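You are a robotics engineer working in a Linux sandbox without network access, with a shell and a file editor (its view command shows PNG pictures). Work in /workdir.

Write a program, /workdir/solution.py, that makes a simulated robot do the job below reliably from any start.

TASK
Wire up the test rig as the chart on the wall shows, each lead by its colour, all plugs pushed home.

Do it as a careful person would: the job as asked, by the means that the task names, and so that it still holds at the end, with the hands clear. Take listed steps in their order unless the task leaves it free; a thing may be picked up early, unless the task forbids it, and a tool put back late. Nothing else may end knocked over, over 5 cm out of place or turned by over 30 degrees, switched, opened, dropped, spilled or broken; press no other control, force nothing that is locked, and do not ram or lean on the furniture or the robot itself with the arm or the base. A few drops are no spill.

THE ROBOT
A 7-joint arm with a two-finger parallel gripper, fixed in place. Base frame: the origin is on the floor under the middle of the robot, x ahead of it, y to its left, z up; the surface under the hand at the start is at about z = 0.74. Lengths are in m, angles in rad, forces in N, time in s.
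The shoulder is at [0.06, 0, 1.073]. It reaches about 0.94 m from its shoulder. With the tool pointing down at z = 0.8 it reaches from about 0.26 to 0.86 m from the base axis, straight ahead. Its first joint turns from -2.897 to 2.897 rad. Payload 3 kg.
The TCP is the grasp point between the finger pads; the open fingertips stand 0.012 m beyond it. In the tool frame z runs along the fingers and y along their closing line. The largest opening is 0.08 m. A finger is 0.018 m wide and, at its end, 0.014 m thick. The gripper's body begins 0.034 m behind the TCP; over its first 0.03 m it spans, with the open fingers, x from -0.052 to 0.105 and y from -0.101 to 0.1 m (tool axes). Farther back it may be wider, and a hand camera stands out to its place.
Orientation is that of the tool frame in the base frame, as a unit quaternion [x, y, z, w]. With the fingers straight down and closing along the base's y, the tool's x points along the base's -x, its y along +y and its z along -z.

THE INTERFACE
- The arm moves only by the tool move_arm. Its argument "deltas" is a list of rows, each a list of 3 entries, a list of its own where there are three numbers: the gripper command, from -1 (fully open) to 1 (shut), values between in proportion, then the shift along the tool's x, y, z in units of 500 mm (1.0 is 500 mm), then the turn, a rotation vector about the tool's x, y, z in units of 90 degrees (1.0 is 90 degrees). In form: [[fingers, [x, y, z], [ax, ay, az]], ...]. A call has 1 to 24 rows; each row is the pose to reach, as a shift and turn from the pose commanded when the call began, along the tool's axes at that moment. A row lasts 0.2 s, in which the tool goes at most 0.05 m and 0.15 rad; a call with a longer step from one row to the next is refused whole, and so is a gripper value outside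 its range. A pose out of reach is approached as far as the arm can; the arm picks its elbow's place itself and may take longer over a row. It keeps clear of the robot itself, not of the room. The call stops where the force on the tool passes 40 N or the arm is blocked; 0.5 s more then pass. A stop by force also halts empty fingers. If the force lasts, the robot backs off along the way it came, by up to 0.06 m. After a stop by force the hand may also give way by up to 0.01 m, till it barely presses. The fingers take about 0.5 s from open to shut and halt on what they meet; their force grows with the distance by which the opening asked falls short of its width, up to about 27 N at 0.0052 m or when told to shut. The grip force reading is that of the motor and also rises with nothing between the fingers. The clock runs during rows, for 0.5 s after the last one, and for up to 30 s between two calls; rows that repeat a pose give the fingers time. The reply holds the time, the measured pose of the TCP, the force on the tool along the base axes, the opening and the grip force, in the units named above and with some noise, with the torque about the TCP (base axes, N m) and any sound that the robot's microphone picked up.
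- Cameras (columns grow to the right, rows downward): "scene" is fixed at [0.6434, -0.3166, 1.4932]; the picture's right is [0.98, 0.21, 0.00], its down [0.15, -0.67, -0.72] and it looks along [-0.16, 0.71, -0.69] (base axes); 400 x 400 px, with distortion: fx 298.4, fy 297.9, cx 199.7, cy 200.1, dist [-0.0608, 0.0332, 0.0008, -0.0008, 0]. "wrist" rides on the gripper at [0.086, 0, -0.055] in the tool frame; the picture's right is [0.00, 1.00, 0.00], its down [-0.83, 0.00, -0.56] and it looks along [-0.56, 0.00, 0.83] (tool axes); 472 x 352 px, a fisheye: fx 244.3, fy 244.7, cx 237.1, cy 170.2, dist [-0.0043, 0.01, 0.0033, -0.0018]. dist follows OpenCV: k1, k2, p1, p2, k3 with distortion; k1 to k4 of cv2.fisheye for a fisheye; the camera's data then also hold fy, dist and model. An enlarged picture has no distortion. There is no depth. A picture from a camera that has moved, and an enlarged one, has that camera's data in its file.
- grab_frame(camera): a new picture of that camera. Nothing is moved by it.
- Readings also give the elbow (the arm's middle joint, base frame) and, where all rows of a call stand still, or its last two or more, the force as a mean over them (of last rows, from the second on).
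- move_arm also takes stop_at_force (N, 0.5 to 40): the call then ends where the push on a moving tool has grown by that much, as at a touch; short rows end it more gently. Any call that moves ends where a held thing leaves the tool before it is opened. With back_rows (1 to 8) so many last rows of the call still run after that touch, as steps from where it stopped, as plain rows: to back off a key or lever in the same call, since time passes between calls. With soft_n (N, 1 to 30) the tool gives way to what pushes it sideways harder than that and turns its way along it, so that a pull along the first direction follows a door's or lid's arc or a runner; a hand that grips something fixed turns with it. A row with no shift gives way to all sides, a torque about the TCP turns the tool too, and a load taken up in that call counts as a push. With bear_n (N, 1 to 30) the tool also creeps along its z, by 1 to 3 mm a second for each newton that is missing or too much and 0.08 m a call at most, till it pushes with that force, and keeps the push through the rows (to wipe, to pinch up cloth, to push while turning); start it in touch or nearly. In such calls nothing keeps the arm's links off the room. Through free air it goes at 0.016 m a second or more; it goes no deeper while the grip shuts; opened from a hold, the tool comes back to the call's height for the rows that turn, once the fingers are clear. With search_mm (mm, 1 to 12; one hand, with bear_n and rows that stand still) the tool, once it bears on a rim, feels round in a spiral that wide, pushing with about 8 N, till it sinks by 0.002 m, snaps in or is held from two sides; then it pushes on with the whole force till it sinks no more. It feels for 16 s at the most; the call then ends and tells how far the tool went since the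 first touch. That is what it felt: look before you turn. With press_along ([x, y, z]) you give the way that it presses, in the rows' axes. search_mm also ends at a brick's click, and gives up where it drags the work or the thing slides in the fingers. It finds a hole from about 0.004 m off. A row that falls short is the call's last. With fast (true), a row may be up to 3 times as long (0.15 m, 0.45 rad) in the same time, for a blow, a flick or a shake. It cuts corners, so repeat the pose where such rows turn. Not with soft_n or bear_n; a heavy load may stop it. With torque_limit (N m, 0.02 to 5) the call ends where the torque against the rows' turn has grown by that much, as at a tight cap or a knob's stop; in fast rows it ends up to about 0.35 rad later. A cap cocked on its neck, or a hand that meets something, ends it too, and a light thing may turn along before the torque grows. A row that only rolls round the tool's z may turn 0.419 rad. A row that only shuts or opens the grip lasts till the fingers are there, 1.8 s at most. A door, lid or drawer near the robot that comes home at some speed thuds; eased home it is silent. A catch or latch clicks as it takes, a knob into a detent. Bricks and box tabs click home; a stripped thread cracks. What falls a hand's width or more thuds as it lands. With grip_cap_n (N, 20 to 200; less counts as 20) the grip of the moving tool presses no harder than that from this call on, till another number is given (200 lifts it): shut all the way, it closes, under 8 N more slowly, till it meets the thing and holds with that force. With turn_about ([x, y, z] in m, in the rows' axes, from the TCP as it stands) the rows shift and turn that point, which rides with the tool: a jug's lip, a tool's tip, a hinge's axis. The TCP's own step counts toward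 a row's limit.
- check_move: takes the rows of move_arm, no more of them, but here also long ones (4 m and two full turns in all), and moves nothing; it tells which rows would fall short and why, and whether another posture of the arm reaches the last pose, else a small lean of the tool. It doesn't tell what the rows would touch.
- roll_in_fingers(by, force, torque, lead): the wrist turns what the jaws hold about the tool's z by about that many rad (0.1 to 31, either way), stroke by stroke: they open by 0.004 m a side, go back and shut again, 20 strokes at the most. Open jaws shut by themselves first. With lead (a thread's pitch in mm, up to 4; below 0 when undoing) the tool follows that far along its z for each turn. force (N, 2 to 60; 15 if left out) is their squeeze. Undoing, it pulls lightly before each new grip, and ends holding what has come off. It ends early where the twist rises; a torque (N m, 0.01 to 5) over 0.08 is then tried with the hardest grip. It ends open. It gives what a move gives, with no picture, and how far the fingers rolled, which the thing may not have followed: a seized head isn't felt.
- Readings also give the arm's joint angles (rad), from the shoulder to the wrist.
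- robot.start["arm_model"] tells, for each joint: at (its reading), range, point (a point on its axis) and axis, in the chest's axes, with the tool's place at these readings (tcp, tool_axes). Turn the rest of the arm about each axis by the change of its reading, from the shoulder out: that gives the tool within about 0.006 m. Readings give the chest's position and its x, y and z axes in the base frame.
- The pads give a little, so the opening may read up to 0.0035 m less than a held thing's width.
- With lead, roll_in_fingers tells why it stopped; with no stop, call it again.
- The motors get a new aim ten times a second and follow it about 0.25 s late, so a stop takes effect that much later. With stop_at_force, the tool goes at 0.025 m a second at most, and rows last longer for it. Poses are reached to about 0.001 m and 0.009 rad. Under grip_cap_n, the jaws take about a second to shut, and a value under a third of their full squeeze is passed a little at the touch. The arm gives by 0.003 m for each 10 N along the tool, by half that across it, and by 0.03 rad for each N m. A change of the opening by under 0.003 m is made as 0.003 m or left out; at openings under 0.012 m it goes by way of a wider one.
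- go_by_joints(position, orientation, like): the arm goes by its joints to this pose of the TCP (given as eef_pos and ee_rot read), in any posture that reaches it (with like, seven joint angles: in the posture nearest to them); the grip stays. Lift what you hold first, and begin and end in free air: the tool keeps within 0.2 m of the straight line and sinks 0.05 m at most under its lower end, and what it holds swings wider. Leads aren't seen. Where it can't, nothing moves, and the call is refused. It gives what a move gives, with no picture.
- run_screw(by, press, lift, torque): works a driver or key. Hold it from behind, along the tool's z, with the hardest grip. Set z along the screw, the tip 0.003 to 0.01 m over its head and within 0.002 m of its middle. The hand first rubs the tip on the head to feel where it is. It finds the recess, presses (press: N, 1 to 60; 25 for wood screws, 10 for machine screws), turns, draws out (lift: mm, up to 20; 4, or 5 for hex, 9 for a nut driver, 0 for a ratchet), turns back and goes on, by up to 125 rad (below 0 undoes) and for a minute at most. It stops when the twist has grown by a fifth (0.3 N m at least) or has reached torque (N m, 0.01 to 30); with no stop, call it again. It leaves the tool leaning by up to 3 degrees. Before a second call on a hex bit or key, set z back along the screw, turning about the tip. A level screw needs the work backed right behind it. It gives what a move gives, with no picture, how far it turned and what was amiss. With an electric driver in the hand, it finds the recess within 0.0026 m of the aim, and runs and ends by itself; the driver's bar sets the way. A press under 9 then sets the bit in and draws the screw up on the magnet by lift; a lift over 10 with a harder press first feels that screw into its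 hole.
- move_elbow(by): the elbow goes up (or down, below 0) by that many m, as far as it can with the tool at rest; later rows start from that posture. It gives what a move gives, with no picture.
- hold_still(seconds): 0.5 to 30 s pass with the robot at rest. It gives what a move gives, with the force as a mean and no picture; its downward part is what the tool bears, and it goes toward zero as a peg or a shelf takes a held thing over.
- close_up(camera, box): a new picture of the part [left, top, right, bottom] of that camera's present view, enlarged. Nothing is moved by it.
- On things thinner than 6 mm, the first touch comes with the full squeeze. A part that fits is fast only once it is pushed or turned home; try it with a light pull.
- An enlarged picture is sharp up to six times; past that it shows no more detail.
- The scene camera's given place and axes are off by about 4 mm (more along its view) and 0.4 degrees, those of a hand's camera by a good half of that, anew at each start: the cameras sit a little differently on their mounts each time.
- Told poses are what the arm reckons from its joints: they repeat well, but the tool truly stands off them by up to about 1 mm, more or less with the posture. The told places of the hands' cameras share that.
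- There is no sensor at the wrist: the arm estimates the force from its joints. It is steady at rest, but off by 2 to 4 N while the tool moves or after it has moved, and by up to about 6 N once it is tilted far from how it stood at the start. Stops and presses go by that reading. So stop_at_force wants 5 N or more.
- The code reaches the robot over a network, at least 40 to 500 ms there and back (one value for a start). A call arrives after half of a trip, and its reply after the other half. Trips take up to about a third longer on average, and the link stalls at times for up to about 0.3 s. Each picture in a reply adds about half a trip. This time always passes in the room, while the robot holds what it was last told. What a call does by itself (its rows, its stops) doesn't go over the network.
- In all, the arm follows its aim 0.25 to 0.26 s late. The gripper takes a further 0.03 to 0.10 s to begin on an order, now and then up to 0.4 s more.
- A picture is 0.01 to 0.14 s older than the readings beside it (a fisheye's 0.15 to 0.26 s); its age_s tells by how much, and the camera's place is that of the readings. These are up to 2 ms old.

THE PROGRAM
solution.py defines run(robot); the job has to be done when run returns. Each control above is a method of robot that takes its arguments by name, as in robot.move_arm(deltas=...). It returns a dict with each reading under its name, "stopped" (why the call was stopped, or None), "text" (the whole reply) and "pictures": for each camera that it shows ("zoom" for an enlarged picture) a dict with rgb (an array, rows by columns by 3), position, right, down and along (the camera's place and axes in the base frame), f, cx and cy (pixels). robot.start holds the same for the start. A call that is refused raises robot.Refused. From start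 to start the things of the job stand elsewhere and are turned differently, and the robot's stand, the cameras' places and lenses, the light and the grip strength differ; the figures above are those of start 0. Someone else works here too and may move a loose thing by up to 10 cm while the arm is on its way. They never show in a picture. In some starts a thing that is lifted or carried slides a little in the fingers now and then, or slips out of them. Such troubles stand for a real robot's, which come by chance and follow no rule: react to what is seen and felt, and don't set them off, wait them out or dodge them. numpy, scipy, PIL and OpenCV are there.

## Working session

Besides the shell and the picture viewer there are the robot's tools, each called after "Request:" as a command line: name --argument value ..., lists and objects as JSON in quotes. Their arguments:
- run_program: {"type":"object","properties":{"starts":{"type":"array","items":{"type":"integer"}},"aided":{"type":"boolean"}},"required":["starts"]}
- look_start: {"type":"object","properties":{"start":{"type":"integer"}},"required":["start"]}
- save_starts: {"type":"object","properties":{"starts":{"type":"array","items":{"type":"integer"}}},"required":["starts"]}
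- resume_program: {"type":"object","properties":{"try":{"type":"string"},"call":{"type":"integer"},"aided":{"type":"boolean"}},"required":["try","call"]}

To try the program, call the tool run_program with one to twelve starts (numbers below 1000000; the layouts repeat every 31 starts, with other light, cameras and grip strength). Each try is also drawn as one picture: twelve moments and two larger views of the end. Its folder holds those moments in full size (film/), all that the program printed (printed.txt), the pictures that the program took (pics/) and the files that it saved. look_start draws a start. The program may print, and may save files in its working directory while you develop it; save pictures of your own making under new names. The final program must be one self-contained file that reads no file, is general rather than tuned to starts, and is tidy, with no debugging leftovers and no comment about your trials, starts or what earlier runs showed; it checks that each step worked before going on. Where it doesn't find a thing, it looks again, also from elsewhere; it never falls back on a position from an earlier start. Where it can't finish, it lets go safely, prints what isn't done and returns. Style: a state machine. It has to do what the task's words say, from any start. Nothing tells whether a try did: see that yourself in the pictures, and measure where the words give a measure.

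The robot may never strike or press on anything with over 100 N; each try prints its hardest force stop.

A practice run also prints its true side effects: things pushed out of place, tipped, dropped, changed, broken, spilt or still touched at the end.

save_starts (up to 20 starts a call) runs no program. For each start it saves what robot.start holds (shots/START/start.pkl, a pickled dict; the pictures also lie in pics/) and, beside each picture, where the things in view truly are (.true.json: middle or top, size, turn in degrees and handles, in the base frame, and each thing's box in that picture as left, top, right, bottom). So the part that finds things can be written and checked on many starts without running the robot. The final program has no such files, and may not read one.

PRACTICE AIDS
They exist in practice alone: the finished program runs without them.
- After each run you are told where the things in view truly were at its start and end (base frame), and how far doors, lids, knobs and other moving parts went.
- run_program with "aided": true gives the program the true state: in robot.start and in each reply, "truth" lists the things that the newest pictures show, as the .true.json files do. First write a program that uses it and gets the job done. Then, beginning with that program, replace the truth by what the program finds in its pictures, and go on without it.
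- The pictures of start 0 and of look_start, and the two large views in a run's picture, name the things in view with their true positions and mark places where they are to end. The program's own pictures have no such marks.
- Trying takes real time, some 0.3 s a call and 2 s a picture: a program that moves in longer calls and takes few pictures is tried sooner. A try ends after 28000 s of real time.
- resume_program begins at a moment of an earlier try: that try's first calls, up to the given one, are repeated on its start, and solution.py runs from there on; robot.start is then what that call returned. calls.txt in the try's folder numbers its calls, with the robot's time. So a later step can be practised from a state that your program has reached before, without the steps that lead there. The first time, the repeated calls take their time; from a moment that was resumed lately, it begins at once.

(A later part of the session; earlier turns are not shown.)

```bash
cd /workdir && cat ed.py && cat src/10_geometry.py src/50_robot.py src/90_debug.py
```

```text
import glob
def sub(a,b,n=1):
    hits=[f for f in glob.glob('/workdir/src/*.py') if a in open(f).read()]
    tot=sum(open(f).read().count(a) for f in hits)
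    assert tot==n,(tot,a)
    for f in hits:
        s=open(f).read(); open(f,'w').write(s.replace(a,b))
def between(a,b,new):
    hits=[f for f in glob.glob('/workdir/src/[0-8]*.py') if a in open(f).read()]
    assert len(hits)==1,(hits,a)
    s=open(hits[0]).read(); assert s.count(a)==1,a
    i=s.index(a); k=s.index(b,i+1) if b else len(s); open(hits[0],'w').write(s[:i]+new+s[k:])
"""Wire up the test rig as its wall chart shows.

The program finds the rig, reads the chart and then takes the plugs one by one: it
inspects a plug, grips it, checks it in the hand, pushes it into its socket till it
snaps and looks whether it is home. Job holds the state machine.

Rig frame: origin on the table under the middle of the socket row, x into the
sockets, y to the left, z up. Hand frame: origin at the TCP, x away from the hand
camera, y along the closing line, z towards the wrist. Plug frame: origin in the
middle of the body, x towards the tip, y across its width. Units are m, rad and N.
"""
from collections import Counter, namedtuple
from enum import IntEnum
from itertools import permutations, product

import cv2
import numpy as np
from scipy.optimize import least_squares, minimize
from scipy.spatial.transform import Rotation

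# ---------------------------------------------------------------- the equipment

# Cross-sections are (width, height, corner radius).
Kind = namedtuple("Kind", "body tip tip_length tip_paint hole")
ROUND = Kind((0.011, 0.011, 0.0025), (0.0055, 0.0055, 0.0027), 0.0095, None, (0.0066, 0.0066, 0.0033))
WIDE = Kind((0.018, 0.011, 0.001), (0.0138, 0.0066, 0.0005), 0.008, "amber", (0.0148, 0.0074, 0.0))
SMALL = Kind((0.013, 0.010, 0.001), (0.008, 0.003, 0.0005), 0.0075, "black", (0.0092, 0.004, 0.0))
BODY_HALF, BOOT_LENGTH = 0.012, 0.010
CORD_LENGTH, CORD_THICKNESS, HALF_LEAD = 0.325, 0.004, 0.188

HUES = {"red": 2, "orange": 22, "amber": 39, "yellow": 49, "green": 137, "blue": 218, "purple": 272}
LEAD_HUES = tuple(name for name in HUES if name != "amber")

# The units from left to right: paint (if it is a bright one), width, height of the fittings on top and sockets.
UNITS = ((None, 0.044, 0.068, (ROUND,)), ("purple", 0.080, 0.055, (ROUND, ROUND)),
         ("blue", 0.056, 0.064, (WIDE,)), ("green", 0.120, 0.061, (ROUND, WIDE, WIDE)),
         (None, 0.052, 0.077, (WIDE,)), ("red", 0.120, 0.055, (WIDE, WIDE, SMALL)),
         (None, 0.046, 0.067, (SMALL,)), (None, 0.080, 0.046, (SMALL, SMALL)))
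UNIT_GAP, UNIT_DEPTH, UNIT_TOP, ROW_HALF = 0.022, 0.085, 0.044, 0.377
SOCKET_PITCH, SOCKET_HEIGHT = 0.040, 0.023
BOARD_FRONT, BOARD_TOP = -0.005, 0.010
TABLE_HEIGHT, TABLE_FRONT, TABLE_HALF, WALL = 0.74, -0.32, 0.43, 0.17

SHOULDER = np.array([0.06, 0.0, 1.073])
ARM_LENGTH, NEAREST, WRIST_ABOVE, WRIST_ASIDE = 0.7175, 0.21, 0.2068, 0.088
SWING_RANGE = (-1.9, 2.4)
FINGER_HALF, FINGER_THICKNESS, FINGER_END, PAD_THICKNESS = 0.009, 0.014, 0.0125, 0.0095
MAX_OPENING = 0.08
CAMERA_IN_HAND = np.array([-0.086, 0.0, 0.055])
ARM_STIFFNESS = 3000

Socket = namedtuple("Socket", "y kind")


def lay_out_row():
    """The sockets from left to right, (middle, width) of each brightly painted unit, and the fittings' boxes."""
    sockets, painted, fittings, edge = [], {}, [], ROW_HALF
    for paint, width, height, kinds in UNITS:
        middle = edge - width / 2
        if paint:
            painted[paint] = (middle, width)
        sockets += [Socket(middle + ((len(kinds) - 1) / 2 - i) * SOCKET_PITCH, kind)
                    for i, kind in enumerate(kinds)]
        fittings.append(((0.033, edge - width, -1), (WALL, edge, height)))
        edge -= width + UNIT_GAP
    return sockets, painted, fittings


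SOCKETS, PAINTED_UNITS, FITTINGS = lay_out_row()

# Boxes that the hand keeps out of, as (lowest corner, highest corner).
FIXTURES = (*FITTINGS,
            ((BOARD_FRONT, -0.4, -1), (WALL, 0.4, BOARD_TOP)),
            ((0.0, -0.385, -1), (WALL, 0.385, UNIT_TOP + 0.002)),
            ((0.04, 0.225, -1), (0.07, 0.257, 0.11)),   # aerials
            ((0.04, -0.382, -1), (0.07, -0.35, 0.11)),
            ((WALL - 0.03, -2, -1), (2, 2, 2)),
            ((-2, -2, -1), (2, -0.5, 0.12)),            # the bench next door
            ((TABLE_FRONT - 0.003, -2, -1), (2, 2, 0.0)))

# ---------------------------------------------------------------- geometry

norm = np.linalg.norm


def wrap(angle):
    return (angle + np.pi) % (2 * np.pi) - np.pi


def ramp(value, zero, one):
    return np.clip((value - zero) / (one - zero), 0, 1)


def heading(angle):
    return np.stack([np.cos(angle), np.sin(angle)], -1)


def bearing(vector):
    return np.arctan2(vector[..., 1], vector[..., 0])


def points(x, y, z):
    return np.stack(np.broadcast_arrays(x, y, z), -1).astype(float)


def box(low, high):
    return np.array(list(product(*zip(low, high))), float)


def attitude(yaw, pitch=0.0, roll=0.0):
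    """A rotation matrix; a positive pitch raises the x axis."""
    return Rotation.from_euler("ZYX", [yaw, -pitch, roll]).as_matrix()


class Pose:
    """A place and an attitude. Calling it maps points out of its own frame."""

    def __init__(self, p=(0, 0, 0), R=np.eye(3)):
        self.p, self.R = np.array(p, float), R

    def __call__(self, local):
        return np.asarray(local) @ self.R.T + self.p

    def __mul__(self, other):
        return Pose(self(other.p), self.R @ other.R)

    def inverse(self):
        return Pose(-self.p @ self.R, self.R.T)

    def shifted(self, x=0.0, y=0.0, z=0.0):
        return Pose(self.p + (x, y, z), self.R)

    def varied(self, change):
        """This pose after a shift and a turn along its own axes."""
        return self * Pose(change[:3], Rotation.from_rotvec(change[3:]).as_matrix())

    def angle_to(self, other):
        return np.arccos(np.clip((np.sum(self.R * other.R) - 1) / 2, -1, 1))

    @property
    def yaw(self):
        return np.arctan2(self.R[1, 0], self.R[0, 0])

    @property
    def pitch(self):
        return np.arcsin(np.clip(self.R[2, 0], -1, 1))

    @property
    def roll(self):
        return np.arctan2(self.R[2, 1], self.R[2, 2])


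def home_pose(socket):
    """The pose of a plug that is pushed home."""
    return Pose((-BODY_HALF, socket.y, SOCKET_HEIGHT))


def ring(x, width, height, radius):
    """The corners of a rounded rectangle across the x axis."""
    angles = (np.arange(4)[:, None] * 90 + [1, 30, 60, 89]).ravel() * np.pi / 180
    c, s = np.cos(angles), np.sin(angles)
    return points(x, np.sign(c) * (width / 2 - radius) + radius * c,
                  np.sign(s) * (height / 2 - radius) + radius * s)


def plug_parts(kind):
    """The corners of a plug's three convex parts: body, boot and tip."""
    end = BODY_HALF - 0.0002
    return (np.vstack([ring(-end, *kind.body), ring(end, *kind.body)]),
            np.vstack([ring(-BODY_HALF, 0.0074, 0.0074, 0.0037),
                       ring(-BODY_HALF - BOOT_LENGTH, 0.0052, 0.0052, 0.0026)]),
            np.vstack([ring(BODY_HALF, *kind.tip), ring(BODY_HALF + kind.tip_length, *kind.tip)]))


PLUG_PARTS = {kind: plug_parts(kind) for kind in (ROUND, WIDE, SMALL)}

# ---------------------------------------------------------------- the robot

TOOL_TO_HAND = np.diag([-1.0, 1.0, -1.0])
FAST, CARRYING, GENTLE, CREEPING = 0.045, 0.022, 0.003, 0.002   # metres per row


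class Stuck(Exception):
    """The job can't go on."""


class Arm:
    """Moves the hand by poses in the rig frame."""

    def __init__(self, robot):
        self.robot, self.reading, self.opening = robot, robot.start, MAX_OPENING
        self.sounds = set()
        self.set_rig(Pose())

    def set_rig(self, rig):
        self.rig, self.space = rig, Workspace(rig)

    @property
    def pose(self):
        turn = Rotation.from_quat(self.reading["ee_rot"]).as_matrix() @ TOOL_TO_HAND
        return self.rig.inverse() * Pose(self.reading["eef_pos"], turn)

    @property
    def force(self):
        return np.array(self.reading["ft_force"]) @ self.rig.R

    @property
    def width(self):
        return self.reading["grip_width"]

    def send(self, poses, **options):
        """Run one call with a row for each pose; tells whether it ran to its end."""
        here, fingers = self.pose.inverse(), float(1 - 2 * self.opening / MAX_OPENING)
        rows = [[fingers, (TOOL_TO_HAND @ step.p / 0.5).tolist(),
                 (TOOL_TO_HAND @ Rotation.from_matrix(step.R).as_rotvec() / (np.pi / 2)).tolist()]
                for step in (here * pose for pose in poses)]
        self.reading = self.robot.move_arm(deltas=rows, **options)
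        self.sounds |= {sound for sound, line in product(("snap", "pop"), self.reading["text"].splitlines())
                        if line.startswith("heard") and sound in line}
        return not self.reading["stopped"]

    def move(self, waypoints, stride=FAST, **options):
        """Go through the waypoints and come to rest; tells whether nothing stopped the hand."""
        poses = [self.pose]
        for goal in waypoints:
            if norm(goal.p - poses[-1].p) + poses[-1].angle_to(goal) > 1e-6:
                poses += self.space.steps(poses[-1], goal, stride)
        poses = poses[1:] + poses[-1:]
        return all(self.send(poses[k:k + 24], **options) for k in range(0, len(poses), 24))

    def route(self, goal, height):
        return self.space.route(self.pose, goal, max(self.opening, self.width), height)

    def haul(self, waypoints, wary):
        """Move with a lead in the hand; if it may snag, go slowly and stop at a pull."""
        if not wary:
            return self.move(waypoints, CARRYING)
        return all(self.move([goal], CARRYING, stop_at_force=8) or self.move([goal], CARRYING, stop_at_force=8)
                   for goal in waypoints)

    def settle(self, goal):
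        """Go to a pose close by, as exactly as the arm can."""
        for _ in range(3):
            if norm(self.pose.p - goal.p) < 0.0004 and self.pose.angle_to(goal) < 0.01:
                break
            self.move([goal], CARRYING)

    def set_fingers(self, opening):
        self.opening = opening
        self.send([self.pose])


class HandCamera:
    """Takes pictures with the hand camera, as views in the rig frame."""

    def __init__(self, robot, arm):
        self.robot, self.arm, self.mount_error = robot, arm, np.zeros(3)
        self.in_hand = View(robot.start["pictures"]["wrist"], (arm.rig * arm.pose).inverse())

    def whole(self):
        return View(self.robot.grab_frame(camera="wrist")["pictures"]["wrist"], self.arm.rig.inverse(), self.mount_error)

    def close_up(self, place, radius):
        local = self.arm.pose.inverse()(place)
        size = np.array(self.in_hand.rgb.shape[1::-1])
        half = min(radius / norm(local - self.in_hand.pose.p) * self.in_hand.focal[0], size.min() / 2)
        middle = np.clip(self.in_hand.project(local), half, size - half)
        reply = self.robot.close_up(camera="wrist", box=[int(edge) for edge in (*(middle - half), *(middle + half))])
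        return View(reply["pictures"]["zoom"], self.arm.rig.inverse(), self.mount_error)




# ======================= development shim
import pickle as _pickle, time as _time, traceback as _tb
np.set_printoptions(precision=1, suppress=True, linewidth=170)
_LOG = []
_LINES = []
_print = print
def dbg(*a): _LINES.append(' '.join(str(x) for x in a))
def print(*a): dbg('!!', *a); _print(f'[{len(_LOG)}]', *a)
def _ps(p): return f"{p.p*1000} {np.degrees([p.yaw,p.pitch,p.roll])}"
def _pl(p): return None if p is None else f"{p.colour} {_ps(p.pose)} m={p.match:.2f}"
class _Rec:
    def __init__(s, robot): s._r = robot; s.start = robot.start; s.Refused = robot.Refused
    def __getattr__(s, name):
        def call(**kw):
            r = getattr(s._r, name)(**kw)
            _LOG.append((name, kw, _pack(r)))
            if name == 'move_arm' and (r['stopped'] or 'heard' in r['text'] or _JOB.state in ('push',)):
                _JOB.arm.reading = r
                dbg('     mv', len(_LOG), _ps(_JOB.arm.pose), 'F', _JOB.arm.force, 'w', r['grip_width'], (r['stopped'] or '')[:70], [l for l in r['text'].splitlines() if l.startswith('heard')])
            return r
        return call
def _pack(r):
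    r = {k: v for k, v in r.items() if k != 'truth'}
    if r.get('pictures'):
        r['pictures'] = {c: dict(p, rgb=cv2.imencode('.jpg', np.asarray(p['rgb'])[..., ::-1], [cv2.IMWRITE_JPEG_QUALITY, 90, cv2.IMWRITE_JPEG_SAMPLING_FACTOR, cv2.IMWRITE_JPEG_SAMPLING_FACTOR_444])[1].tobytes()) for c, p in r['pictures'].items()}
    return r
_STATES = []
def _wrap_state(name):
    f = getattr(Job, name)
    def g(self):
        self.state = name
        _STATES.append((len(_LOG), name, _plain({k: v for k, v in vars(self).items() if k not in ('robot', 'arm', 'camera', 'taken')}), _plain(self.arm.rig), self.camera.mount_error, self.arm.opening))
        dbg(f"[{len(_LOG)}] t={self.arm.reading['t']:.0f} {name}")
        n = f(self)
        if name == 'calibrate': dbg('   mount', self.camera.mount_error * 1000, self.table_rgb)
        if name in ('find_rig', 'face_rig', 'measure_rig'): dbg('   rig', _ps(self.arm.rig))
        if name == 'choose': dbg('   ->', _pl(self.plug), 'socket', SOCKETS.index(self.socket), 'aside', self.aside, 'under', self.lead.under, [(p.colour, round(float(p.match), 2)) for l in self.leads for p in l.ends if p.match < .62])
        if name == 'take_cord' and self.grasp: dbg('   cord grasp', _ps(self.grasp.pose), f'cost {self.grasp.cost:.0f} w {self.arm.width}')
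        if name == 'inspect' and n is State.GRIP:
            g_ = self.grasp; dbg('   plug', _pl(self.plug)); dbg('   grasp', _ps(g_.pose), 'hold', _ps(g_.hold), f'gap {(g_.opening-g_.width)*500:.1f} cost {g_.cost:.0f}')
        if name in ('grip', 'lift', 'carry') and self.hold: dbg('   hold', _ps(self.hold), 'w', self.arm.width)
        if n is State.PUSH: dbg('   hole home', _ps(self.home))
        return n
    setattr(Job, name, g)
def _plain(v):
    if isinstance(v, Pose): return ('#Pose', v.p, v.R)
    if isinstance(v, tuple) and hasattr(v, '_fields'): return ('#' + type(v).__name__, *[_plain(x) for x in v])
    if isinstance(v, dict): return ('#' + type(v).__name__, [(_plain(k), _plain(x)) for k, x in v.items()])
    if isinstance(v, list) or (isinstance(v, tuple) and v and hasattr(v[0], '_fields')): return [_plain(x) for x in v]
    if isinstance(v, (View, IntEnum)): return None
    return v
for _s in State:
    if _s is not State.DONE: _wrap_state(_s.name.lower())
_FITS = []
_fit = fit_plug
def fit_plug(views, guesses, freedom, reach=0.004):
    p = _fit(views, guesses, freedom, reach)
    _FITS.append((len(_LOG), len(views), _plain(p)))
    if _JOB.state not in ('survey', 'inspect'): dbg('     fit', len(_LOG), _pl(p), 'd', _ps(guesses[0].pose.inverse() * p.pose))
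    return p
def run(robot):
    global _JOB
    _JOB = Job(_Rec(robot)); _JOB.state = ''
    t0 = _time.time()
    try:
        if 'prepare' in globals(): prepare(_JOB)
        _JOB.run()
    except Exception:
        print(_tb.format_exc()[-700:])
    _print(f"t={_JOB.arm.reading['t']:.0f} real={_time.time()-t0:.0f} cpu={_time.process_time():.0f} calls={len(_LOG)}")
    open('debug.txt', 'w').write('\n'.join(_LINES) + '\n')
    _pickle.dump((_pack(robot.start), _STATES, _FITS), open('a_states.pkl', 'wb'))
    for k in range(0, len(_LOG), 150): _pickle.dump(_LOG[k:k + 150], open(f'log{k // 150:02d}.pkl', 'wb'))
```

```bash
cd /workdir && cat src/20_pictures.py src/35_cords.py
```

```text
# ---------------------------------------------------------------- pictures


def sample(image, pixels, outside=0.0):
    """An image's values at an array of pixel positions."""
    flat = np.clip(pixels, -9, 9999).astype(np.float32).reshape(-1, 2)
    rows = np.vstack([flat, np.zeros((1024 - len(flat) % 1024, 2), np.float32)]).reshape(-1, 1024, 2)
    values = cv2.remap(np.asarray(image, np.float32), rows, None, cv2.INTER_LINEAR, borderValue=(outside,) * 4)
    return values.reshape(-1, *image.shape[2:])[:len(flat)].reshape(pixels.shape[:-1] + image.shape[2:])


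def blur(image, sigma):
    return cv2.GaussianBlur(np.asarray(image, np.float32), (0, 0), sigma)


def morph(mask, operation, size, shape=cv2.MORPH_ELLIPSE):
    return cv2.morphologyEx(mask.astype(np.uint8), operation, cv2.getStructuringElement(shape, (size, size))) > 0


def outline(pixels):
    """The convex outline of some pixels: the indices of its corners and its outward normals."""
    order = cv2.convexHull(pixels.astype(np.float32), returnPoints=False)[:, 0]
    sides = np.roll(pixels[order], -1, 0) - pixels[order]
    return order, sides[:, ::-1] * (1, -1) / (norm(sides, axis=1, keepdims=True) + 1e-9)


def depth_inside(corners, pixels):
    """How far pixels lie inside the convex outline of the corners."""
    order, normals = outline(corners)
    return (np.sum(corners[order] * normals, 1) - pixels @ normals.T).min(-1)


def hue_maps(rgb):
    """How colourful each pixel of a white-balanced picture is, and how much of each hue it has."""
    rgb = np.asarray(rgb, np.float32)
    hue = cv2.cvtColor(rgb, cv2.COLOR_RGB2HSV)[..., 0]
    colourful = ramp(np.ptp(rgb, axis=2) / (rgb.max(2) + 0.15), 0.2, 0.36)
    off = np.array([np.abs((hue - centre + 180) % 360 - 180) for centre in HUES.values()])
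    share = ramp(off - off.min(0), 4, 0) * ramp(off, 32, 22)
    return colourful, dict(zip(HUES, share * colourful))


class View:
    """A picture and its camera, whose pose is given in the frame that to_frame leads to."""

    def __init__(self, picture, to_frame=Pose(), mount_error=(0, 0, 0)):
        self.rgb = np.asarray(picture["rgb"], np.float32)
        axes = np.array([picture["right"], picture["down"], picture["along"]], float).T
        self.pose = to_frame * Pose(picture["position"], Rotation.from_matrix(axes).as_matrix()) * Pose(mount_error)
        self.focal = np.array([picture["f"], picture.get("fy", picture["f"])])
        self.centre = np.array([picture["cx"], picture["cy"]])
        self.model, self.dist = picture.get("model"), picture.get("dist")

    def project(self, places):
        q = (np.asarray(places) - self.pose.p) @ self.pose.R
        if self.model == "fisheye":
            radius = np.maximum(norm(q[..., :2], axis=-1, keepdims=True), 1e-9)
            angle = np.arctan2(radius, q[..., 2:])
            flat = q[..., :2] / radius * angle * np.polyval([*self.dist[::-1], 1], angle ** 2)
        else:
            flat = q[..., :2] / np.maximum(q[..., 2:], 1e-3)
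            if self.dist is not None:
                k1, k2, p1, p2, k3 = self.dist
                r2, tangential = np.sum(flat ** 2, -1, keepdims=True), np.array([p2, p1])
                flat = flat * (np.polyval([k3, k2, k1, 1], r2) + 2 * (flat @ tangential)[..., None]) + r2 * tangential
        return flat * self.focal + self.centre

    def at(self, image, places, outside=0.0):
        return sample(image, self.project(places), outside)

    def shows(self, places):
        return self.at(np.ones(self.rgb.shape[:2]), places) > 0.99

    def rays(self):
        """The direction of each pixel of a picture without distortion."""
        rows, columns = np.indices(self.rgb.shape[:2])
        flat = (np.stack([columns, rows], -1) - self.centre) / self.focal
        return points(flat[..., 0], flat[..., 1], 1) @ self.pose.R.T

    def silhouette(self, solids):
        """A mask of the pixels that convex solids cover, each given by its corners."""
        mask = np.zeros(self.rgb.shape[:2], np.uint8)
        for corners in solids:
            cv2.fillConvexPoly(mask, cv2.convexHull(np.clip(self.project(corners), -9999, 9999).astype(np.int32)), 1)
        return mask > 0

    def classify(self, table_rgb, distance, known_solids):
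        """Sort the pixels of a close-up, given in the rig frame, by their paint."""
        rgb = blur(self.rgb / table_rgb, 0.7)
        colourful, self.paint = hue_maps(rgb)
        rays = self.rays()
        ground = self.pose.p + rays * self.pose.p[2] / np.maximum(-rays[..., 2:], 1e-3)
        self.hidden = self.silhouette(known_solids)
        self.before_rig = (ground[..., 0] < BOARD_FRONT - 0.001) & ~self.hidden
        table = self.before_rig & (ground[..., 0] > TABLE_FRONT + 0.006) & (abs(ground[..., 1]) < TABLE_HALF - 0.006)

        light = rgb.max(2) + 0.02
        coarse, grey = light[::4, ::4], (table & (colourful < 0.1))[::4, ::4]
        sigma, bare = min(0.012 / distance * self.focal[0] / 4, 25), grey
        for _ in range(3):
            level = (blur(coarse * bare, sigma) + 0.002) / (blur(bare, sigma) + 0.002)
            bare = grey & (coarse > 0.75 * level) & (coarse < 1.15 * level)
        contrast = np.log(light / cv2.resize(level, light.shape[::-1]))

        self.paint["white"] = ramp(contrast, 0.12, 0.26) * (1 - colourful)
        self.paint["black"] = ramp(contrast, -0.5, -0.85) * (1 - colourful)
        self.edges = dict(self.paint, white=2.5 * ramp(contrast, -0.45, 0.55) * (1 - colourful),
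                          black=1.5 * ramp(contrast, -0.25, -1.2))
        self.things = np.max(list(self.paint.values()), 0) * self.before_rig

    def foreign(self, colour):
        """Where leads of other colours than this one show in front of the table."""
        others = np.max([self.paint[name] for name in (*LEAD_HUES, "white") if name != colour], 0)
        return np.clip(others - self.paint[colour] - self.paint["amber"], 0, 1) * self.before_rig


# ---------------------------------------------------------------- hand camera, rig and chart


def find_mount_error(view, opening):
    """How far the hand camera sits off its told place, along its own axes, or None.

    The view is given in the hand frame. Its marks are the two points at the fingers'
    ends where the black pads meet the white fingers.
    """
    step, mark_y, mark_z = 0.0001, opening / 2 + PAD_THICKNESS, -0.010
    ys, zs = mark_y + np.arange(-0.015, 0.015, step), np.arange(0.018, -0.026, -step)
    seen = []
    for side in (-1, 1):
        face = view.at(view.rgb, points(-FINGER_HALF, side * ys, zs[:, None]))
        white, black = cv2.blur(face.min(2), (20, 1)), cv2.blur(face.max(2), (20, 1))
        seam = np.log((white[:, 26:] + 10) / (black[:, :-26] + 10))
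        steady = cv2.erode(seam, np.ones((110, 1), np.uint8), borderValue=0)
        row, column = np.unravel_index(steady.argmax(), steady.shape)
        if steady[row, column] < 0.4:
            return None
        rise = np.diff(face[row - 50:row + 50, column:column + 26].mean((0, 2)))
        rise = np.maximum(rise - 0.3 * rise.max(), 0)
        across = white[row:, column + 26] - black[row:, column]
        end = np.argmax(across < 0.5 * np.median(across[:50]))
        seen.append((-FINGER_HALF, side * (np.average(ys[column:column + 25], weights=rise) + step / 2), zs[row + end]))
    if abs(seen[0][2] - seen[1][2]) > 0.0015:
        return None
    marks = points(-FINGER_HALF, [-mark_y, mark_y], mark_z)
    rays = seen - view.pose.p
    error = least_squares(lambda shift: np.cross(marks - view.pose(shift), rays).ravel() * 1e4, np.zeros(3)).x
    return error if norm(error) < 0.02 else None


def find_rig(view):
    """The rig's rough pose in the base frame, from its painted units, or None."""
    _, paint = hue_maps(blur(view.rgb / np.median(view.rgb, (0, 1)), 0.7))
    step = 0.005
    xs, ys = np.arange(-0.8, 1.3, step), np.arange(-1.2, 1.2, step)
    plane = points(xs, ys[:, None], TABLE_HEIGHT + UNIT_TOP)
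    blobs = {}
    for name in PAINTED_UNITS:
        top = view.at(paint[name], plane)
        blobs[name] = np.sqrt(np.maximum(blur(top, 3) - blur(top, 12), 0))
    in_reach = norm(plane[..., :2] - SHOULDER[:2], axis=-1) < 0.9
    guesses = []
    for yaw in np.radians(np.arange(-140, 141, 2)):
        votes = 0
        for name, (middle, _) in PAINTED_UNITS.items():
            dx, dy, _ = attitude(yaw) @ (UNIT_DEPTH / 2, middle, 0) / step
            votes = votes + cv2.warpAffine(blobs[name], np.float32([[1, 0, -dx], [0, 1, -dy]]), (len(xs), len(ys)))
        row, column = np.unravel_index(np.argmax(votes * in_reach), votes.shape)
        guesses.append((votes[row, column], xs[column], ys[row], yaw))

    def covers(place):
        rig, shares = Pose((*place[:2], TABLE_HEIGHT), attitude(place[2])), []
        for name, (middle, width) in PAINTED_UNITS.items():
            corners = view.project(rig(box((0, middle - width / 2, BOARD_TOP), (UNIT_DEPTH, middle + width / 2, UNIT_TOP))))
            pixels = np.stack(np.meshgrid(*np.linspace(corners.min(0) - 2, corners.max(0) + 2, 50).T), -1)
            weights = ramp(depth_inside(corners, pixels), -1, 1) + 1e-9
            shares.append(np.average(sample(paint[name], pixels), weights=weights))
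        return np.array(shares)

    guess = np.array(max(guesses)[1:])
    simplex = guess + np.vstack([np.zeros(3), np.diag([0.008, 0.008, 0.03])])
    best = minimize(lambda place: -covers(place).mean(), guess, method="Nelder-Mead",
                    options={"initial_simplex": simplex, "xatol": 5e-4, "fatol": 1e-3}).x
    return Pose((*best[:2], TABLE_HEIGHT), attitude(best[2])) if np.sum(covers(best) > 0.3) >= 3 else None


def find_socket(view, socket, doubt):
    """A point on the line of sight to an empty socket, a dark hole in a light rim, or None."""
    step = 0.00015
    width, height, radius = socket.kind.hole
    half_y, half_z, margin = (int(size / step) for size in (width / 2 + 0.0012, height / 2 + 0.0012, doubt))
    dy = np.abs(np.arange(-half_y, half_y + 1)) * step - width / 2 + radius
    dz = np.abs(np.arange(-half_z, half_z + 1))[:, None] * step - height / 2 + radius
    beyond = np.hypot(np.maximum(dy, 0), np.maximum(dz, 0)) + np.minimum(np.maximum(dy, dz), 0) - radius
    bands = (np.exp(-((beyond - 0.0003) / 0.00025) ** 2), np.exp(-((beyond + 0.0004) / 0.0003) ** 2), beyond < -0.0005)
    bands = [np.float32(band / band.sum()) for band in bands]
    ys = socket.y + np.arange(-half_y - margin, half_y + margin + 1) * step
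    zs = SOCKET_HEIGHT + np.arange(-half_z - margin, half_z + margin + 1) * step
    best_score, best = 0.13, None
    for x in np.arange(-int(doubt / 0.004), int(doubt / 0.004) + 1) * 0.004:
        face = view.at(view.rgb.min(2), points(x, ys, zs[:, None]))
        rim, lip, core = (cv2.matchTemplate(np.sqrt(face), band, cv2.TM_CCORR) for band in bands)
        uneven = np.sqrt(np.maximum(cv2.matchTemplate(face, bands[0], cv2.TM_CCORR) - rim ** 2, 0))
        score = (rim - np.maximum(lip, core) - uneven) / (rim + 1)
        row, column = np.unravel_index(score.argmax(), score.shape)
        if score[row, column] > best_score:
            best_score, best = score[row, column], np.array([x, ys[column + half_y], zs[row + half_z]])
    return best


def fit_rig(rig, sightings):
    """The rig pose close to the given one that suits the lines of sight, and the sockets that agree with it.

    A line of sight is (socket, eye, point), in the base frame.
    """
    local = np.array([(0, socket.y, SOCKET_HEIGHT) for socket, _, _ in sightings])
    eyes = np.array([eye for _, eye, _ in sightings])
    rays = np.array([(point - eye) / norm(point - eye) for _, eye, point in sightings])

    def misses(place):
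        return np.cross(Pose(place[:3], attitude(place[3]))(local) - eyes, rays)

    place = start = np.array([*rig.p, rig.yaw])
    leeway = np.array([0.03, 0.03, 0.004, 0.05])
    for scatter in (0.005, 0.0007):
        place = least_squares(lambda q: np.r_[misses(q).ravel(), 0.4 * (q[2] - TABLE_HEIGHT)] / scatter, place,
                              bounds=(start - leeway, start + leeway), loss="cauchy", x_scale=0.001).x
    agreeing = {socket for (socket, _, _), miss in zip(sightings, misses(place)) if norm(miss) < 0.002}
    return Pose(place[:3], attitude(place[3])), agreeing


def read_chart(views):
    """The colour that the chart gives each socket, or None if it doesn't make sense."""
    ys, zs = np.arange(0.45, -0.45, -0.001), np.arange(0.45, 0.12, -0.001)
    wall = points(WALL, ys, zs[:, None])
    chart = np.max([view.at(view.rgb, wall) for view in views], 0)
    _, paint = hue_maps(1.5 * chart / (np.median(chart[:, np.abs(ys) < 0.35], (0, 1)) + 1))
    blocks = []
    for name, (middle, _) in PAINTED_UNITS.items():
        solid = morph(morph(paint[name] > 0.5, cv2.MORPH_CLOSE, 13, cv2.MORPH_RECT), cv2.MORPH_OPEN, 21, cv2.MORPH_RECT)
        count, labels, stats, _ = cv2.connectedComponentsWithStats(solid.astype(np.uint8))
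        if count < 2:
            return None
        rows, columns = np.nonzero(labels == 1 + stats[1:, cv2.CC_STAT_AREA].argmax())
        blocks.append((middle, (columns.min() + columns.max()) / 2, rows.max()))
    middles, columns, feet = np.array(blocks).T
    to_column, row = np.polyfit(middles, columns, 1), int(np.median(feet))
    wiring = {}
    for socket in SOCKETS:
        patch = np.stack(np.meshgrid(np.polyval(to_column, socket.y) + np.arange(-2, 3), row + np.arange(5, 15)), -1)
        share, colour = max((sample(paint[name], patch).mean(), name) for name in LEAD_HUES)
        wiring[socket] = colour if share > 0.3 else "white"
    ends = Counter((colour, socket.kind) for socket, colour in wiring.items())
    return wiring if set(ends.values()) == {2} and len(ends) == len(set(wiring.values())) else None


# ---------------------------------------------------------------- leads in pictures

# cord is a line of LINKS links from the first of the two ends (plugs) to the second;
# under holds the colours of the leads that lie on this one.
Lead = namedtuple("Lead", "colour sockets ends cord under")

LINKS = 32
LINK, MIDDLE = CORD_LENGTH / LINKS, LINKS // 2
MAP_STEP = 0.002
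MAP = points(np.arange(-0.46, BOARD_FRONT, MAP_STEP)[:, None], np.arange(-0.52, 0.52, MAP_STEP), CORD_THICKNESS)


def on_map(image, places):
    return sample(image, ((places - MAP[0, 0, :2]) / MAP_STEP)[..., ::-1])


def cord_end(plug):
    return plug.pose((-BODY_HALF - BOOT_LENGTH, 0, 0))[:2]


def plug_places(cord):
    """Where the plugs at the ends of a cord lie."""
    return cord[[0, -1]] + (cord[[0, -1]] - cord[[1, -2]]) * (BODY_HALF + BOOT_LENGTH) / LINK


def distances(places, line):
    return norm(places[:, None] - line, axis=2).min(1)


def trace_cord(merit, first, second=None):
    """The smooth line of a cord's length from a plug (to another) that gathers the most merit on the map."""
    bends = np.array([-0.9, -0.6, -0.4, -0.25, -0.1, 0, 0.1, 0.25, 0.4, 0.6, 0.9])
    lines, angles, scores = cord_end(first)[None, None], np.array([first.pose.yaw + np.pi]), np.zeros(1)
    for left in range(LINKS - 1, -1, -1):
        angles = angles[:, None] + bends
        middles, tips = (lines[:, -1:] + share * LINK * heading(angles) for share in (0.5, 1))
        scores = scores[:, None] + on_map(merit, middles) + on_map(merit, tips) - bends ** 2
        astray = np.maximum(norm(tips - cord_end(second), axis=-1) - left * LINK, 0) if second else 0
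        order = np.argsort((400 * astray - scores).ravel())
        cells = (np.round(tips / 0.003) @ (1e5, 1e2) + np.round(wrap(angles) / 0.3)).ravel()
        kept = order[np.sort(np.unique(cells[order], return_index=True)[1])[:600]]
        lines = np.concatenate([lines[kept // len(bends)], tips.reshape(-1, 1, 2)[kept]], 1)
        angles, scores = angles.ravel()[kept], scores.ravel()[kept]
    return lines[0]


def find_lead(paints, sockets, plugs):
    """The lead that begins at the first of the plugs and ends at one of the others, or out of sight.

    paints holds a map of each colour.
    """
    first = plugs[0]
    merit = np.maximum(blur(paints[first.colour], 0.9), 0.4 * blur(np.max(list(paints.values()), 0), 0.9))
    cord = trace_cord(merit, first)
    second = next((plug for plug in plugs[1:] if plug.match > 0.62 or norm(cord_end(plug) - cord[-1]) < 0.03), None)
    if second:
        cord = trace_cord(merit, first, second)
    else:
        pose = Pose((*plug_places(cord)[1], first.kind.body[1] / 2), attitude(bearing(cord[-1] - cord[-3])))
        second = first._replace(pose=pose, match=0)
    return Lead(first.colour, sockets, (first, second), cord, set())


def lies_on(paints, upper, lower):
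    """Whether one lead's colour shows where it crosses another."""
    lines = [np.vstack([lead.ends[0].pose((BODY_HALF, 0, 0))[:2], lead.cord, lead.ends[1].pose((BODY_HALF, 0, 0))[:2]])
             for lead in (upper, lower)]
    over, under = (np.linspace(line[:-1], line[1:], 10, endpoint=False).reshape(-1, 2) for line in lines)
    shows = on_map(paints[upper.colour] - paints[lower.colour], over) > 0.5
    return np.sum(shows & (distances(over, under) < 0.002)) > 2
```

```bash
cd /workdir && cat src/30_plugs.py src/45_order.py
```

```text
# ---------------------------------------------------------------- plugs in pictures

# match is the share of the plug's outline that was found where the pose puts it.
Plug = namedtuple("Plug", "colour kind pose match")
Edges = namedtuple("Edges", "part offset strength hidden slope")
Clutter = namedtuple("Clutter", "flat high thick")

# How freely a fit may shift and turn a plug along and about its own axes.
LYING = np.array([0.01, 0.01, 0.0003, 0.01, 0.02, 0.3])
ON_EDGE = np.array([0.01, 0.0003, 0.01, 0.01, 0.3, 0.02])
ANYHOW = np.array([0.01, 0.01, 0.005, 0.2, 0.2, 0.3])
GRIPPED = np.array([0.002, 0.001, 0.0006, 0.005, 0.1, 0.01])
SEATED = np.array([0.005, 0.001, 0.0001, 0.005, 0.01, 0.01])


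def contour(view, plug):
    """For each part: its paint, points of its visible outline (plug frame) and their normals in the picture."""
    parts = PLUG_PARTS[plug.kind]
    corners = [view.project(plug.pose(part)) for part in parts]
    eye = plug.pose.inverse()(view.pose.p)[0]
    nearer = {1: eye < -BODY_HALF, 2: eye > BODY_HALF}
    for index, paint in enumerate((plug.colour, "black", plug.kind.tip_paint)):
        if paint is None:
            continue
        order, normals = outline(corners[index])
        starts, ends = parts[index][order], parts[index][np.roll(order, -1)]
        lengths = norm(np.roll(corners[index][order], -1, 0) - corners[index][order], axis=1) + 1e-9
        count = 20 if index else 56
        along = (np.arange(count) + 0.5) / count * lengths.sum()
        side = np.searchsorted(np.cumsum(lengths), along)
        back = (np.cumsum(lengths)[side] - along) / lengths[side]
        local = ends[side] + (starts - ends)[side] * back[:, None]
        pixels = view.project(plug.pose(local))
        visible = np.all((pixels > 2) & (pixels < np.array(view.rgb.shape[1::-1]) - 3), 1)
        covers = [k for k in nearer if nearer[k]] if index == 0 else [] if nearer[index] else [0]
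        for k in covers:
            visible &= depth_inside(corners[k], pixels) < -1
        yield index, paint, local[visible], normals[side][visible]


def measure_edges(view, plug, reach, foreign):
    """Seek a plug's edges across its outline.

    Returns for each point of the outline its part, the edge's offset and strength, whether
    another lead hides it, and how the offset changes with the plug's shift and turn.
    """
    offsets = np.linspace(-reach, reach, 41)
    metre = view.focal[0] / max(view.pose.inverse()(plug.pose.p)[2], 0.02)
    lip = max(0.0004 * metre, 1.2)
    found = []
    for index, paint, local, normals in contour(view, plug):
        pixels = view.project(plug.pose(local))
        line = pixels[:, None] + normals[:, None] * offsets[:, None] * metre
        out = normals[:, None] * lip
        inner, outer = (sum(sample(view.edges[paint], line + sign * k * out) for k in (0.35, 1)) / 2 for sign in (-1, 1))
        fall = (inner - outer) * (1 - sample(foreign, line + 1.5 * out, 1.0))
        best = np.argmax(np.tanh(1.5 * fall) * (1 - 0.35 * (offsets / reach) ** 2), 1)
        slope = np.stack([np.sum((view.project(plug.pose(local + axis * 1e-4)) - pixels) * normals, 1)
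                          for axis in np.eye(3)], 1) / (1e-4 * metre)
        hidden = np.maximum(sample(foreign, pixels - out[:, 0]), sample(foreign, pixels + 1.5 * out[:, 0])) > 0.4
        found.append((np.full(len(local), index), offsets[best], ramp(fall[np.arange(len(local)), best], 0.1, 0.35),
                      hidden, np.hstack([slope, np.cross(local, slope)])))
    return Edges(*(np.concatenate(column) for column in zip(*found)))


def outline_match(view, plug, foreign):
    """The share of a plug's outline that lies on edges of the picture."""
    part, offset, strength, hidden, _ = measure_edges(view, plug, 0.002, foreign)
    hit = np.where(hidden, 0.5, strength * ramp(np.abs(offset), 0.0011, 0.0005))
    body, ends = hit[part == 0], hit[part > 0]
    return 0.65 * body.sum() / max(len(body), 40) + 0.35 * ends.sum() / max(len(ends), 10)


def fit_plug(views, guesses, freedom, reach=0.004):
    """Fit each guess at a plug to the edges in the views; returns the one that matches best.

    Each view after the first may be a little out of place.
    """
    foreign = [view.foreign(guesses[0].colour) for view in views]
    freedom = np.r_[freedom, np.full(3 * len(views) - 3, 0.0004)]
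    shares = [np.eye(6, len(freedom)) for _ in views]
    for k, share in enumerate(shares[1:]):
        share[:3, 6 + 3 * k:9 + 3 * k] = np.eye(3)
    fits = []
    for guess in guesses:
        plugs, change = [guess] * len(views), np.zeros(len(freedom))
        for span in np.geomspace(reach, 0.001, 7):
            edges = [measure_edges(view, plug, span, mask) for view, plug, mask in zip(views, plugs, foreign)]
            offset = np.concatenate([edge.offset for edge in edges])
            strength = np.concatenate([edge.strength for edge in edges])
            slope = np.vstack([edge.slope @ share for edge, share in zip(edges, shares)])
            step = np.zeros(len(freedom))
            for _ in range(3):
                weight = strength / (1 + ((offset - slope @ step) / (0.3 * span)) ** 2) / 0.001 ** 2
                step = np.linalg.solve(slope.T * weight @ slope + np.diag(freedom ** -2.0),
                                       slope.T * weight @ offset - change / freedom ** 2)
            change = change + step
            plugs = [guess._replace(pose=guess.pose.varied(share @ change)) for share in shares]
        fits.append(plugs[0]._replace(match=np.mean(list(map(outline_match, views, plugs, foreign)))))
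    return max(fits, key=lambda plug: plug.match)


def distinct(plugs):
    """The plugs, best match first, without those that repeat a better one."""
    kept = []
    for plug in sorted(plugs, key=lambda plug: -plug.match):
        if all(norm(plug.pose.p - other.pose.p) > 0.0095 for other in kept):
            kept.append(plug)
    return kept


def find_plugs(view, colour, kind, middle, radius):
    """The loose plugs of one colour that lie round a place on the table."""
    width, height, _ = kind.body
    span = np.arange(-radius, radius, 0.001)
    plane = points(middle[0] + span[:, None], middle[1] + span, 0.7 * height)
    own = view.paint[colour] * view.before_rig
    foreign = view.foreign(colour)
    mask = view.at(own, plane) > 0.5
    mask |= morph(mask, cv2.MORPH_CLOSE, 9) & (view.at(foreign, plane) > 0.2)
    thick = cv2.distanceTransform(morph(mask, cv2.MORPH_CLOSE, 3).astype(np.uint8), cv2.DIST_L2, 3) > 3.6
    places = plane[::2, ::2][thick[::2, ::2]]
    places = places[(places[:, 0] > TABLE_FRONT - 0.01) & (np.abs(places[:, 1]) < TABLE_HALF + 0.01)]
    places = places[::len(places) // 800 + 1]
    if not len(places):
        return []

    yaws = np.radians(np.arange(0, 360, 10))
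    turns = np.array([attitude(yaw) for yaw in yaws])

    def share(image, xs, ys):
        local = points(np.array(xs)[:, None], ys, 0).reshape(-1, 3)
        return view.at(image, places[:, None, None] + local @ turns.transpose(0, 2, 1)).mean(-1)

    lengthwise = np.linspace(-0.010, 0.010, 5)
    score = (2 * share(own + 0.7 * foreign, lengthwise, np.array([-0.36, 0, 0.36]) * width)
             + share(view.paint["black"] * view.before_rig + 0.4 * foreign, [-0.015, -0.0175, -0.020], [-0.001, 0.001])
             + share(own, [-0.026, -0.029, -0.032], [-0.001, 0.001])
             - share(own, lengthwise, [-width / 2 - 0.004, width / 2 + 0.004])
             - share(own, [0.016, 0.025, 0.029, 0.033], [-0.001, 0.001]))
    plugs = []
    while score.max() > 1.7 and len(plugs) < 4:
        k, turn = np.unravel_index(score.argmax(), score.shape)
        x, y, _ = places[k]
        plug = fit_plug([view], [Plug(colour, kind, Pose((x, y, height / 2), turns[turn]), 0)], LYING)
        if plug.match < 0.85 and width > height:
            on_edge = Plug(colour, kind, Pose((x, y, width / 2), attitude(yaws[turn], 0, np.pi / 2)), 0)
            plug = max(plug, fit_plug([view], [on_edge], ON_EDGE), key=lambda fit: fit.match)
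        if plug.match < 0.7:
            plug = max(plug, fit_plug([view], [plug], ANYHOW), key=lambda fit: fit.match)
        plugs.append(plug)
        off = (places - places[k]) @ turns[turn]
        score[(np.abs(off[:, 0]) < 0.02) & (np.abs(off[:, 1]) < width / 2 + 0.003)] = 0
    return distinct(plug for plug in plugs if plug.match > 0.45)


def find_clutter(views, plug):
    """What lies round a plug, as far as the views agree on it.

    Returns square millimetres of the table, in the plug's level frame, under things that lie
    flat, under things that stand as high as the plug or higher, and under other plugs.
    """
    span = np.arange(-0.048, 0.0485, 0.001)
    x, y = np.meshgrid(span, span, indexing="ij")
    level = Pose((*plug.pose.p[:2], 0), attitude(plug.pose.yaw))
    space = level(points(x[..., None], y[..., None], np.r_[0.002, np.arange(0.008, 0.031, 0.002)]))
    possible, seen = True, 0
    for view in views:
        itself = view.silhouette(plug.pose(part) for part in PLUG_PARTS[plug.kind])
        border = int(0.0016 * view.focal[0] / norm(plug.pose.p - view.pose.p))
        other = np.where(morph(itself, cv2.MORPH_DILATE, 2 * border + 1), view.foreign(plug.colour), view.things)
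        pixels = view.project(space)
        possible = possible & (sample(np.maximum(view.things, view.hidden | itself), pixels, 1.0) > 0.5)
        seen = seen + (sample(other, pixels) > 0.5)
    filled = possible & (seen >= min(2, len(views)))
    own_cord = (x < -BODY_HALF - BOOT_LENGTH) & (np.abs(y) < 0.004)
    high = filled[..., 1:].any(-1)
    cells = np.stack([x, y], -1)
    return Clutter(cells[filled[..., 0] & ~own_cord], cells[high & ~own_cord],
                   cells[morph(filled[..., 1], cv2.MORPH_OPEN, 9)])


def with_seated(clutter, plug, seated):
    """The clutter round a plug, with the plugs that stand out of the rig added to it."""
    level = Pose(plug.pose.p, attitude(plug.pose.yaw)).inverse()
    cells = [level(other.pose(points(np.arange(-0.024, BODY_HALF, 0.001)[:, None],
                                     np.arange(-0.5, 0.55, 0.1) * other.kind.body[0], 0))).reshape(-1, 3)[:, :2]
             for other in seated if norm(other.pose.p - plug.pose.p) < 0.08]
    return clutter._replace(thick=np.vstack([clutter.thick, *cells]))


def resting_guesses(plug):
    """A plug as found, and at its place lying flat, on edge or propped up on a cord."""
    width, height, _ = plug.kind.body
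    rests = [(height / 2, 0), (height / 2 + 0.002, -0.3), (height / 2 + 0.002, 0.3)]
    if width > height:
        rests.append((width / 2, np.pi / 2))
    return [plug] + [plug._replace(pose=Pose((*plug.pose.p[:2], z), attitude(plug.pose.yaw, 0, roll))) for z, roll in rests]


# ---------------------------------------------------------------- the order of work

# A wired lead hangs in a loop in front of its sockets and would trap loose plugs there, so some
# leads are first laid aside, along the table's front edge. Costs are counted in such moves.
ASIDE_X, ASIDE_HALF_WIDTH, ASIDE_CHOICES = -0.224, 0.037, 5
FORBIDDEN = 50


def u_shape(x, left, right):
    """The cord of a lead whose plugs lie side by side and face the rig."""
    side = np.linspace(1, -1, LINKS + 1)
    spread = np.sign(side) * np.interp(abs(side), (0, 0.17, 1), (0, 0.022, (left - right) / 2))
    back = np.interp(abs(side), (0, 0.07, 1), (0.146, 0.144, 0))
    return np.stack([x - BODY_HALF - BOOT_LENGTH - back, (left + right) / 2 + spread], 1)


def crowding(places, cord):
    """The cost of a lead lying where the fingers have to get at each of the places."""
    return 0.5 * ramp(distances(places, cord), 0.03, 0.014) + 2 * ramp(distances(places, plug_places(cord)), 0.045, 0.027)


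def touching(cord, other):
    return ramp(distances(np.vstack([cord, plug_places(cord)]), other).min(), 0.016, 0.008)


def burden(upper, lower):
    """The cost of one lead lying on a loose one, or round its plugs."""
    squeeze = (1, 0.7)   # a loop strays sideways more than lengthways
    loop = np.float32(np.vstack([upper, plug_places(upper)[::-1]]) * squeeze)
    depths = np.array([cv2.pointPolygonTest(loop, tuple(place * squeeze), True) for place in plug_places(lower)])
    return 2.5 * ramp(depths, -0.03, -0.012).sum() + 0.5 * touching(upper, lower)


def bend_between(first, second):
    """Where the middle of a cord lies when its plugs lie at two places."""
    half = np.subtract(second, first) / 2
    back = np.array([half[1], -half[0]]) * -np.copysign(1, half[1]) / (norm(half) + 1e-9)
    return first + half + back * np.sqrt(max((HALF_LEAD - 0.02) ** 2 - half @ half, 0))


def first_plug(places, sockets):
    """Which of a lead's plugs to wire first, so that it neither passes the other nor drags it along.

    Returns the cost, the plug's index, its socket and where the other plug then lies.
    """
    options = []
    for index, socket, outward in zip(np.argsort(-places[:, 1]), sockets, (-1, 1)):
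        x, y = places[1 - index]
        aside = outward * (y - socket.y)
        cost = (1.5 * ramp(aside, 0.05, 0.02) + 20 * max(-aside, 0) + 1.5 * ramp(np.hypot(x, aside), 0.26, 0.34)
                + 1.2 * ramp(aside, 0.15, 0.25) * ramp(x, -0.09, -0.05) + 2 * ramp(norm(places[0] - places[1]), 0.036, 0.028))
        swing = max(0.1 * ramp(x, -0.1, -0.2) - aside, 0)
        options.append((cost + 2 * swing, index, socket, (x, y + outward * swing)))
    return min(options)


def can_be_towed(lead):
    """Whether both plugs are seen, well apart from the cord's middle, and wouldn't be pushed ahead of it."""
    legs = np.array([plug.pose.p[:2] for plug in lead.ends]) - lead.cord[MIDDLE]
    return all(plug.match for plug in lead.ends) and norm(legs, axis=1).min() > 0.135 and abs(bearing(legs.sum(0))) < 1.9


def rank_moves(leads, fixed, moved):
    """Each move that can be made now, as (cost of the whole job after it, lead, y to lay it aside at or None to wire it).

    leads are the loose ones, fixed the cords that stay, and moved tells how often each colour has been moved.
    """
    wired, spots, shapes, moves = ASIDE_CHOICES + 1, [], [], {}
    for lead in leads:
        left, right = (socket.y for socket in lead.sockets)
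        low, high = sorted((lead.cord[:, 1].mean(), (left + right) / 2))
        spots.append(np.linspace(max(low - 0.07, -0.35), min(high + 0.07, 0.35), ASIDE_CHOICES))
        shapes.append([lead.cord, *(u_shape(ASIDE_X, y + ASIDE_HALF_WIDTH, y - ASIDE_HALF_WIDTH) for y in spots[-1]),
                       u_shape(-BODY_HALF, left, right)])
    steps = [(k, wired) for k in range(wired)] + [(0, k) for k in range(1, wired)]
    for (index, lead), (start, end) in product(enumerate(leads), steps):
        source, target = shapes[index][start], shapes[index][end]
        if end == wired:
            cost, _, socket, swung = first_plug(plug_places(source), lead.sockets)
            cost += 2 * (start == 0 and bool(lead.under - {other.colour for other in leads}))
            handled = np.vstack([plug_places(source), swung])
            way = [source[MIDDLE], bend_between(home_pose(socket).p[:2], swung), target[MIDDLE]]
        else:
            cost = 1 + moved[lead.colour] ** 2 / 3 + (0 if can_be_towed(lead) else FORBIDDEN)
            handled = np.vstack([plug_places(target), source[MIDDLE]])
            way = [plug_places(source).mean(0), plug_places(target).mean(0)]
        swept = np.linspace(way[:-1], way[1:], 20).reshape(-1, 2)
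        cost = np.float32(cost + sum(crowding(handled, cord).sum() for cord in fixed))
        for other, places in zip(leads, shapes):
            if other is not lead:
                costs = [crowding(handled, cord).sum() for cord in places]
                for k, cord in enumerate(places[:wired]):
                    costs[k] += burden(target, cord) + 0.5 * ramp(distances(plug_places(cord), swept), 0.04, 0.02).sum()
                    if start == 0 and (k > 0 or other.colour in lead.under):
                        costs[k] += (burden(cord, source) / 2 + burden(source, cord) / 3 if end == wired
                                     else FORBIDDEN * touching(cord, source))
                cost = np.add.outer(cost, np.float32(costs))
        moves[index, start, end] = cost
    to_go = np.full((wired + 1,) * len(leads), np.inf, np.float32)
    to_go.flat[-1] = 0
    for _, ((index, start, end), cost) in product(range(2 * len(leads)), moves.items()):
        by_place = np.moveaxis(to_go, index, 0)
        by_place[start] = np.minimum(by_place[start], cost + by_place[end])
    return [(np.ravel(cost + np.moveaxis(to_go, index, 0)[end])[0], leads[index], spots[index][end - 1] if end < wired else None)
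            for (index, start, end), cost in moves.items() if start == 0]
```

```bash
cd /workdir && cat dl.sh; ls runs | tail -15; grep -n -B4 -A6 "force on the tool\|40 N" runs/021_start35/debug.txt | cut -c1-220 | head -70
```

```text
#!/bin/bash
# dl.sh run from to
awk -v a=$2 -v b=$3 '/^\[[0-9]+\]/{n=substr($1,2)+0} n>=a&&n<=b' /workdir/runs/$1/debug.txt | sed 's/  */ /g; s/the force on the tool //' | cut -c1-170
019_start27
019_start28
020_start26
021_start29
021_start30
021_start31
021_start33
021_start35
021_start36
021_start37
021_start38
021_start39
021_start40
021_start41
021_start42
10-[33] t=27 survey
11-[37] t=30 choose
12-   -> purple [-105.   208.4    5.5] [0.2 0.  0. ] m=0.85 socket 0 aside 0.35 under set() []
13-[37] t=30 take_cord
14:     mv 45 [-274.7  182.9   13.6] [94.8 -0.2  0.2] F [-0.2  0.6 -1. ] w 0.007 stopped in row 1: the force on the tool passed its limit at 56 N (the  []
15-!! purple lead: the fingers didn't get the cord alone
16-   cord grasp [-273.3  183.3   13.3] [94.7  0.   0. ] cost 1 w 0.014
17-[47] t=47 survey
18-[51] t=51 choose
19-   -> yellow [-103.2  -87.4    5.5] [-11.1   0.    0.1] m=0.84 socket 7 aside -0.09389763544096616 under set() []
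20-[51] t=51 take_cord
--
91-[165] t=227 survey
92-[169] t=229 choose
93-   -> red [-81.1  15.7   5.5] [-3.5  0.1 -0.1] m=0.82 socket 3 aside 0.13141711865985867 under set() []
94-[169] t=229 take_cord
95:     mv 174 [-236.9   24.2   13.4] [75.5 -0.1  0.1] F [ 2.3 -0.9 -0.7] w 0.0138 stopped in row 2: the force on the tool passed its limit at 49 N (the  []
96-   cord grasp [-236.8   24.1   13.3] [75.3  0.   0. ] cost 14 w 0.0025
97-[175] t=241 lay_aside
98-[179] t=252 survey
99-[183] t=256 choose
100-   -> yellow [-226.7  -54.5    5.5] [1.1 0.2 0.1] m=0.79 socket 7 aside None under set() []
101-[183] t=256 inspect
```

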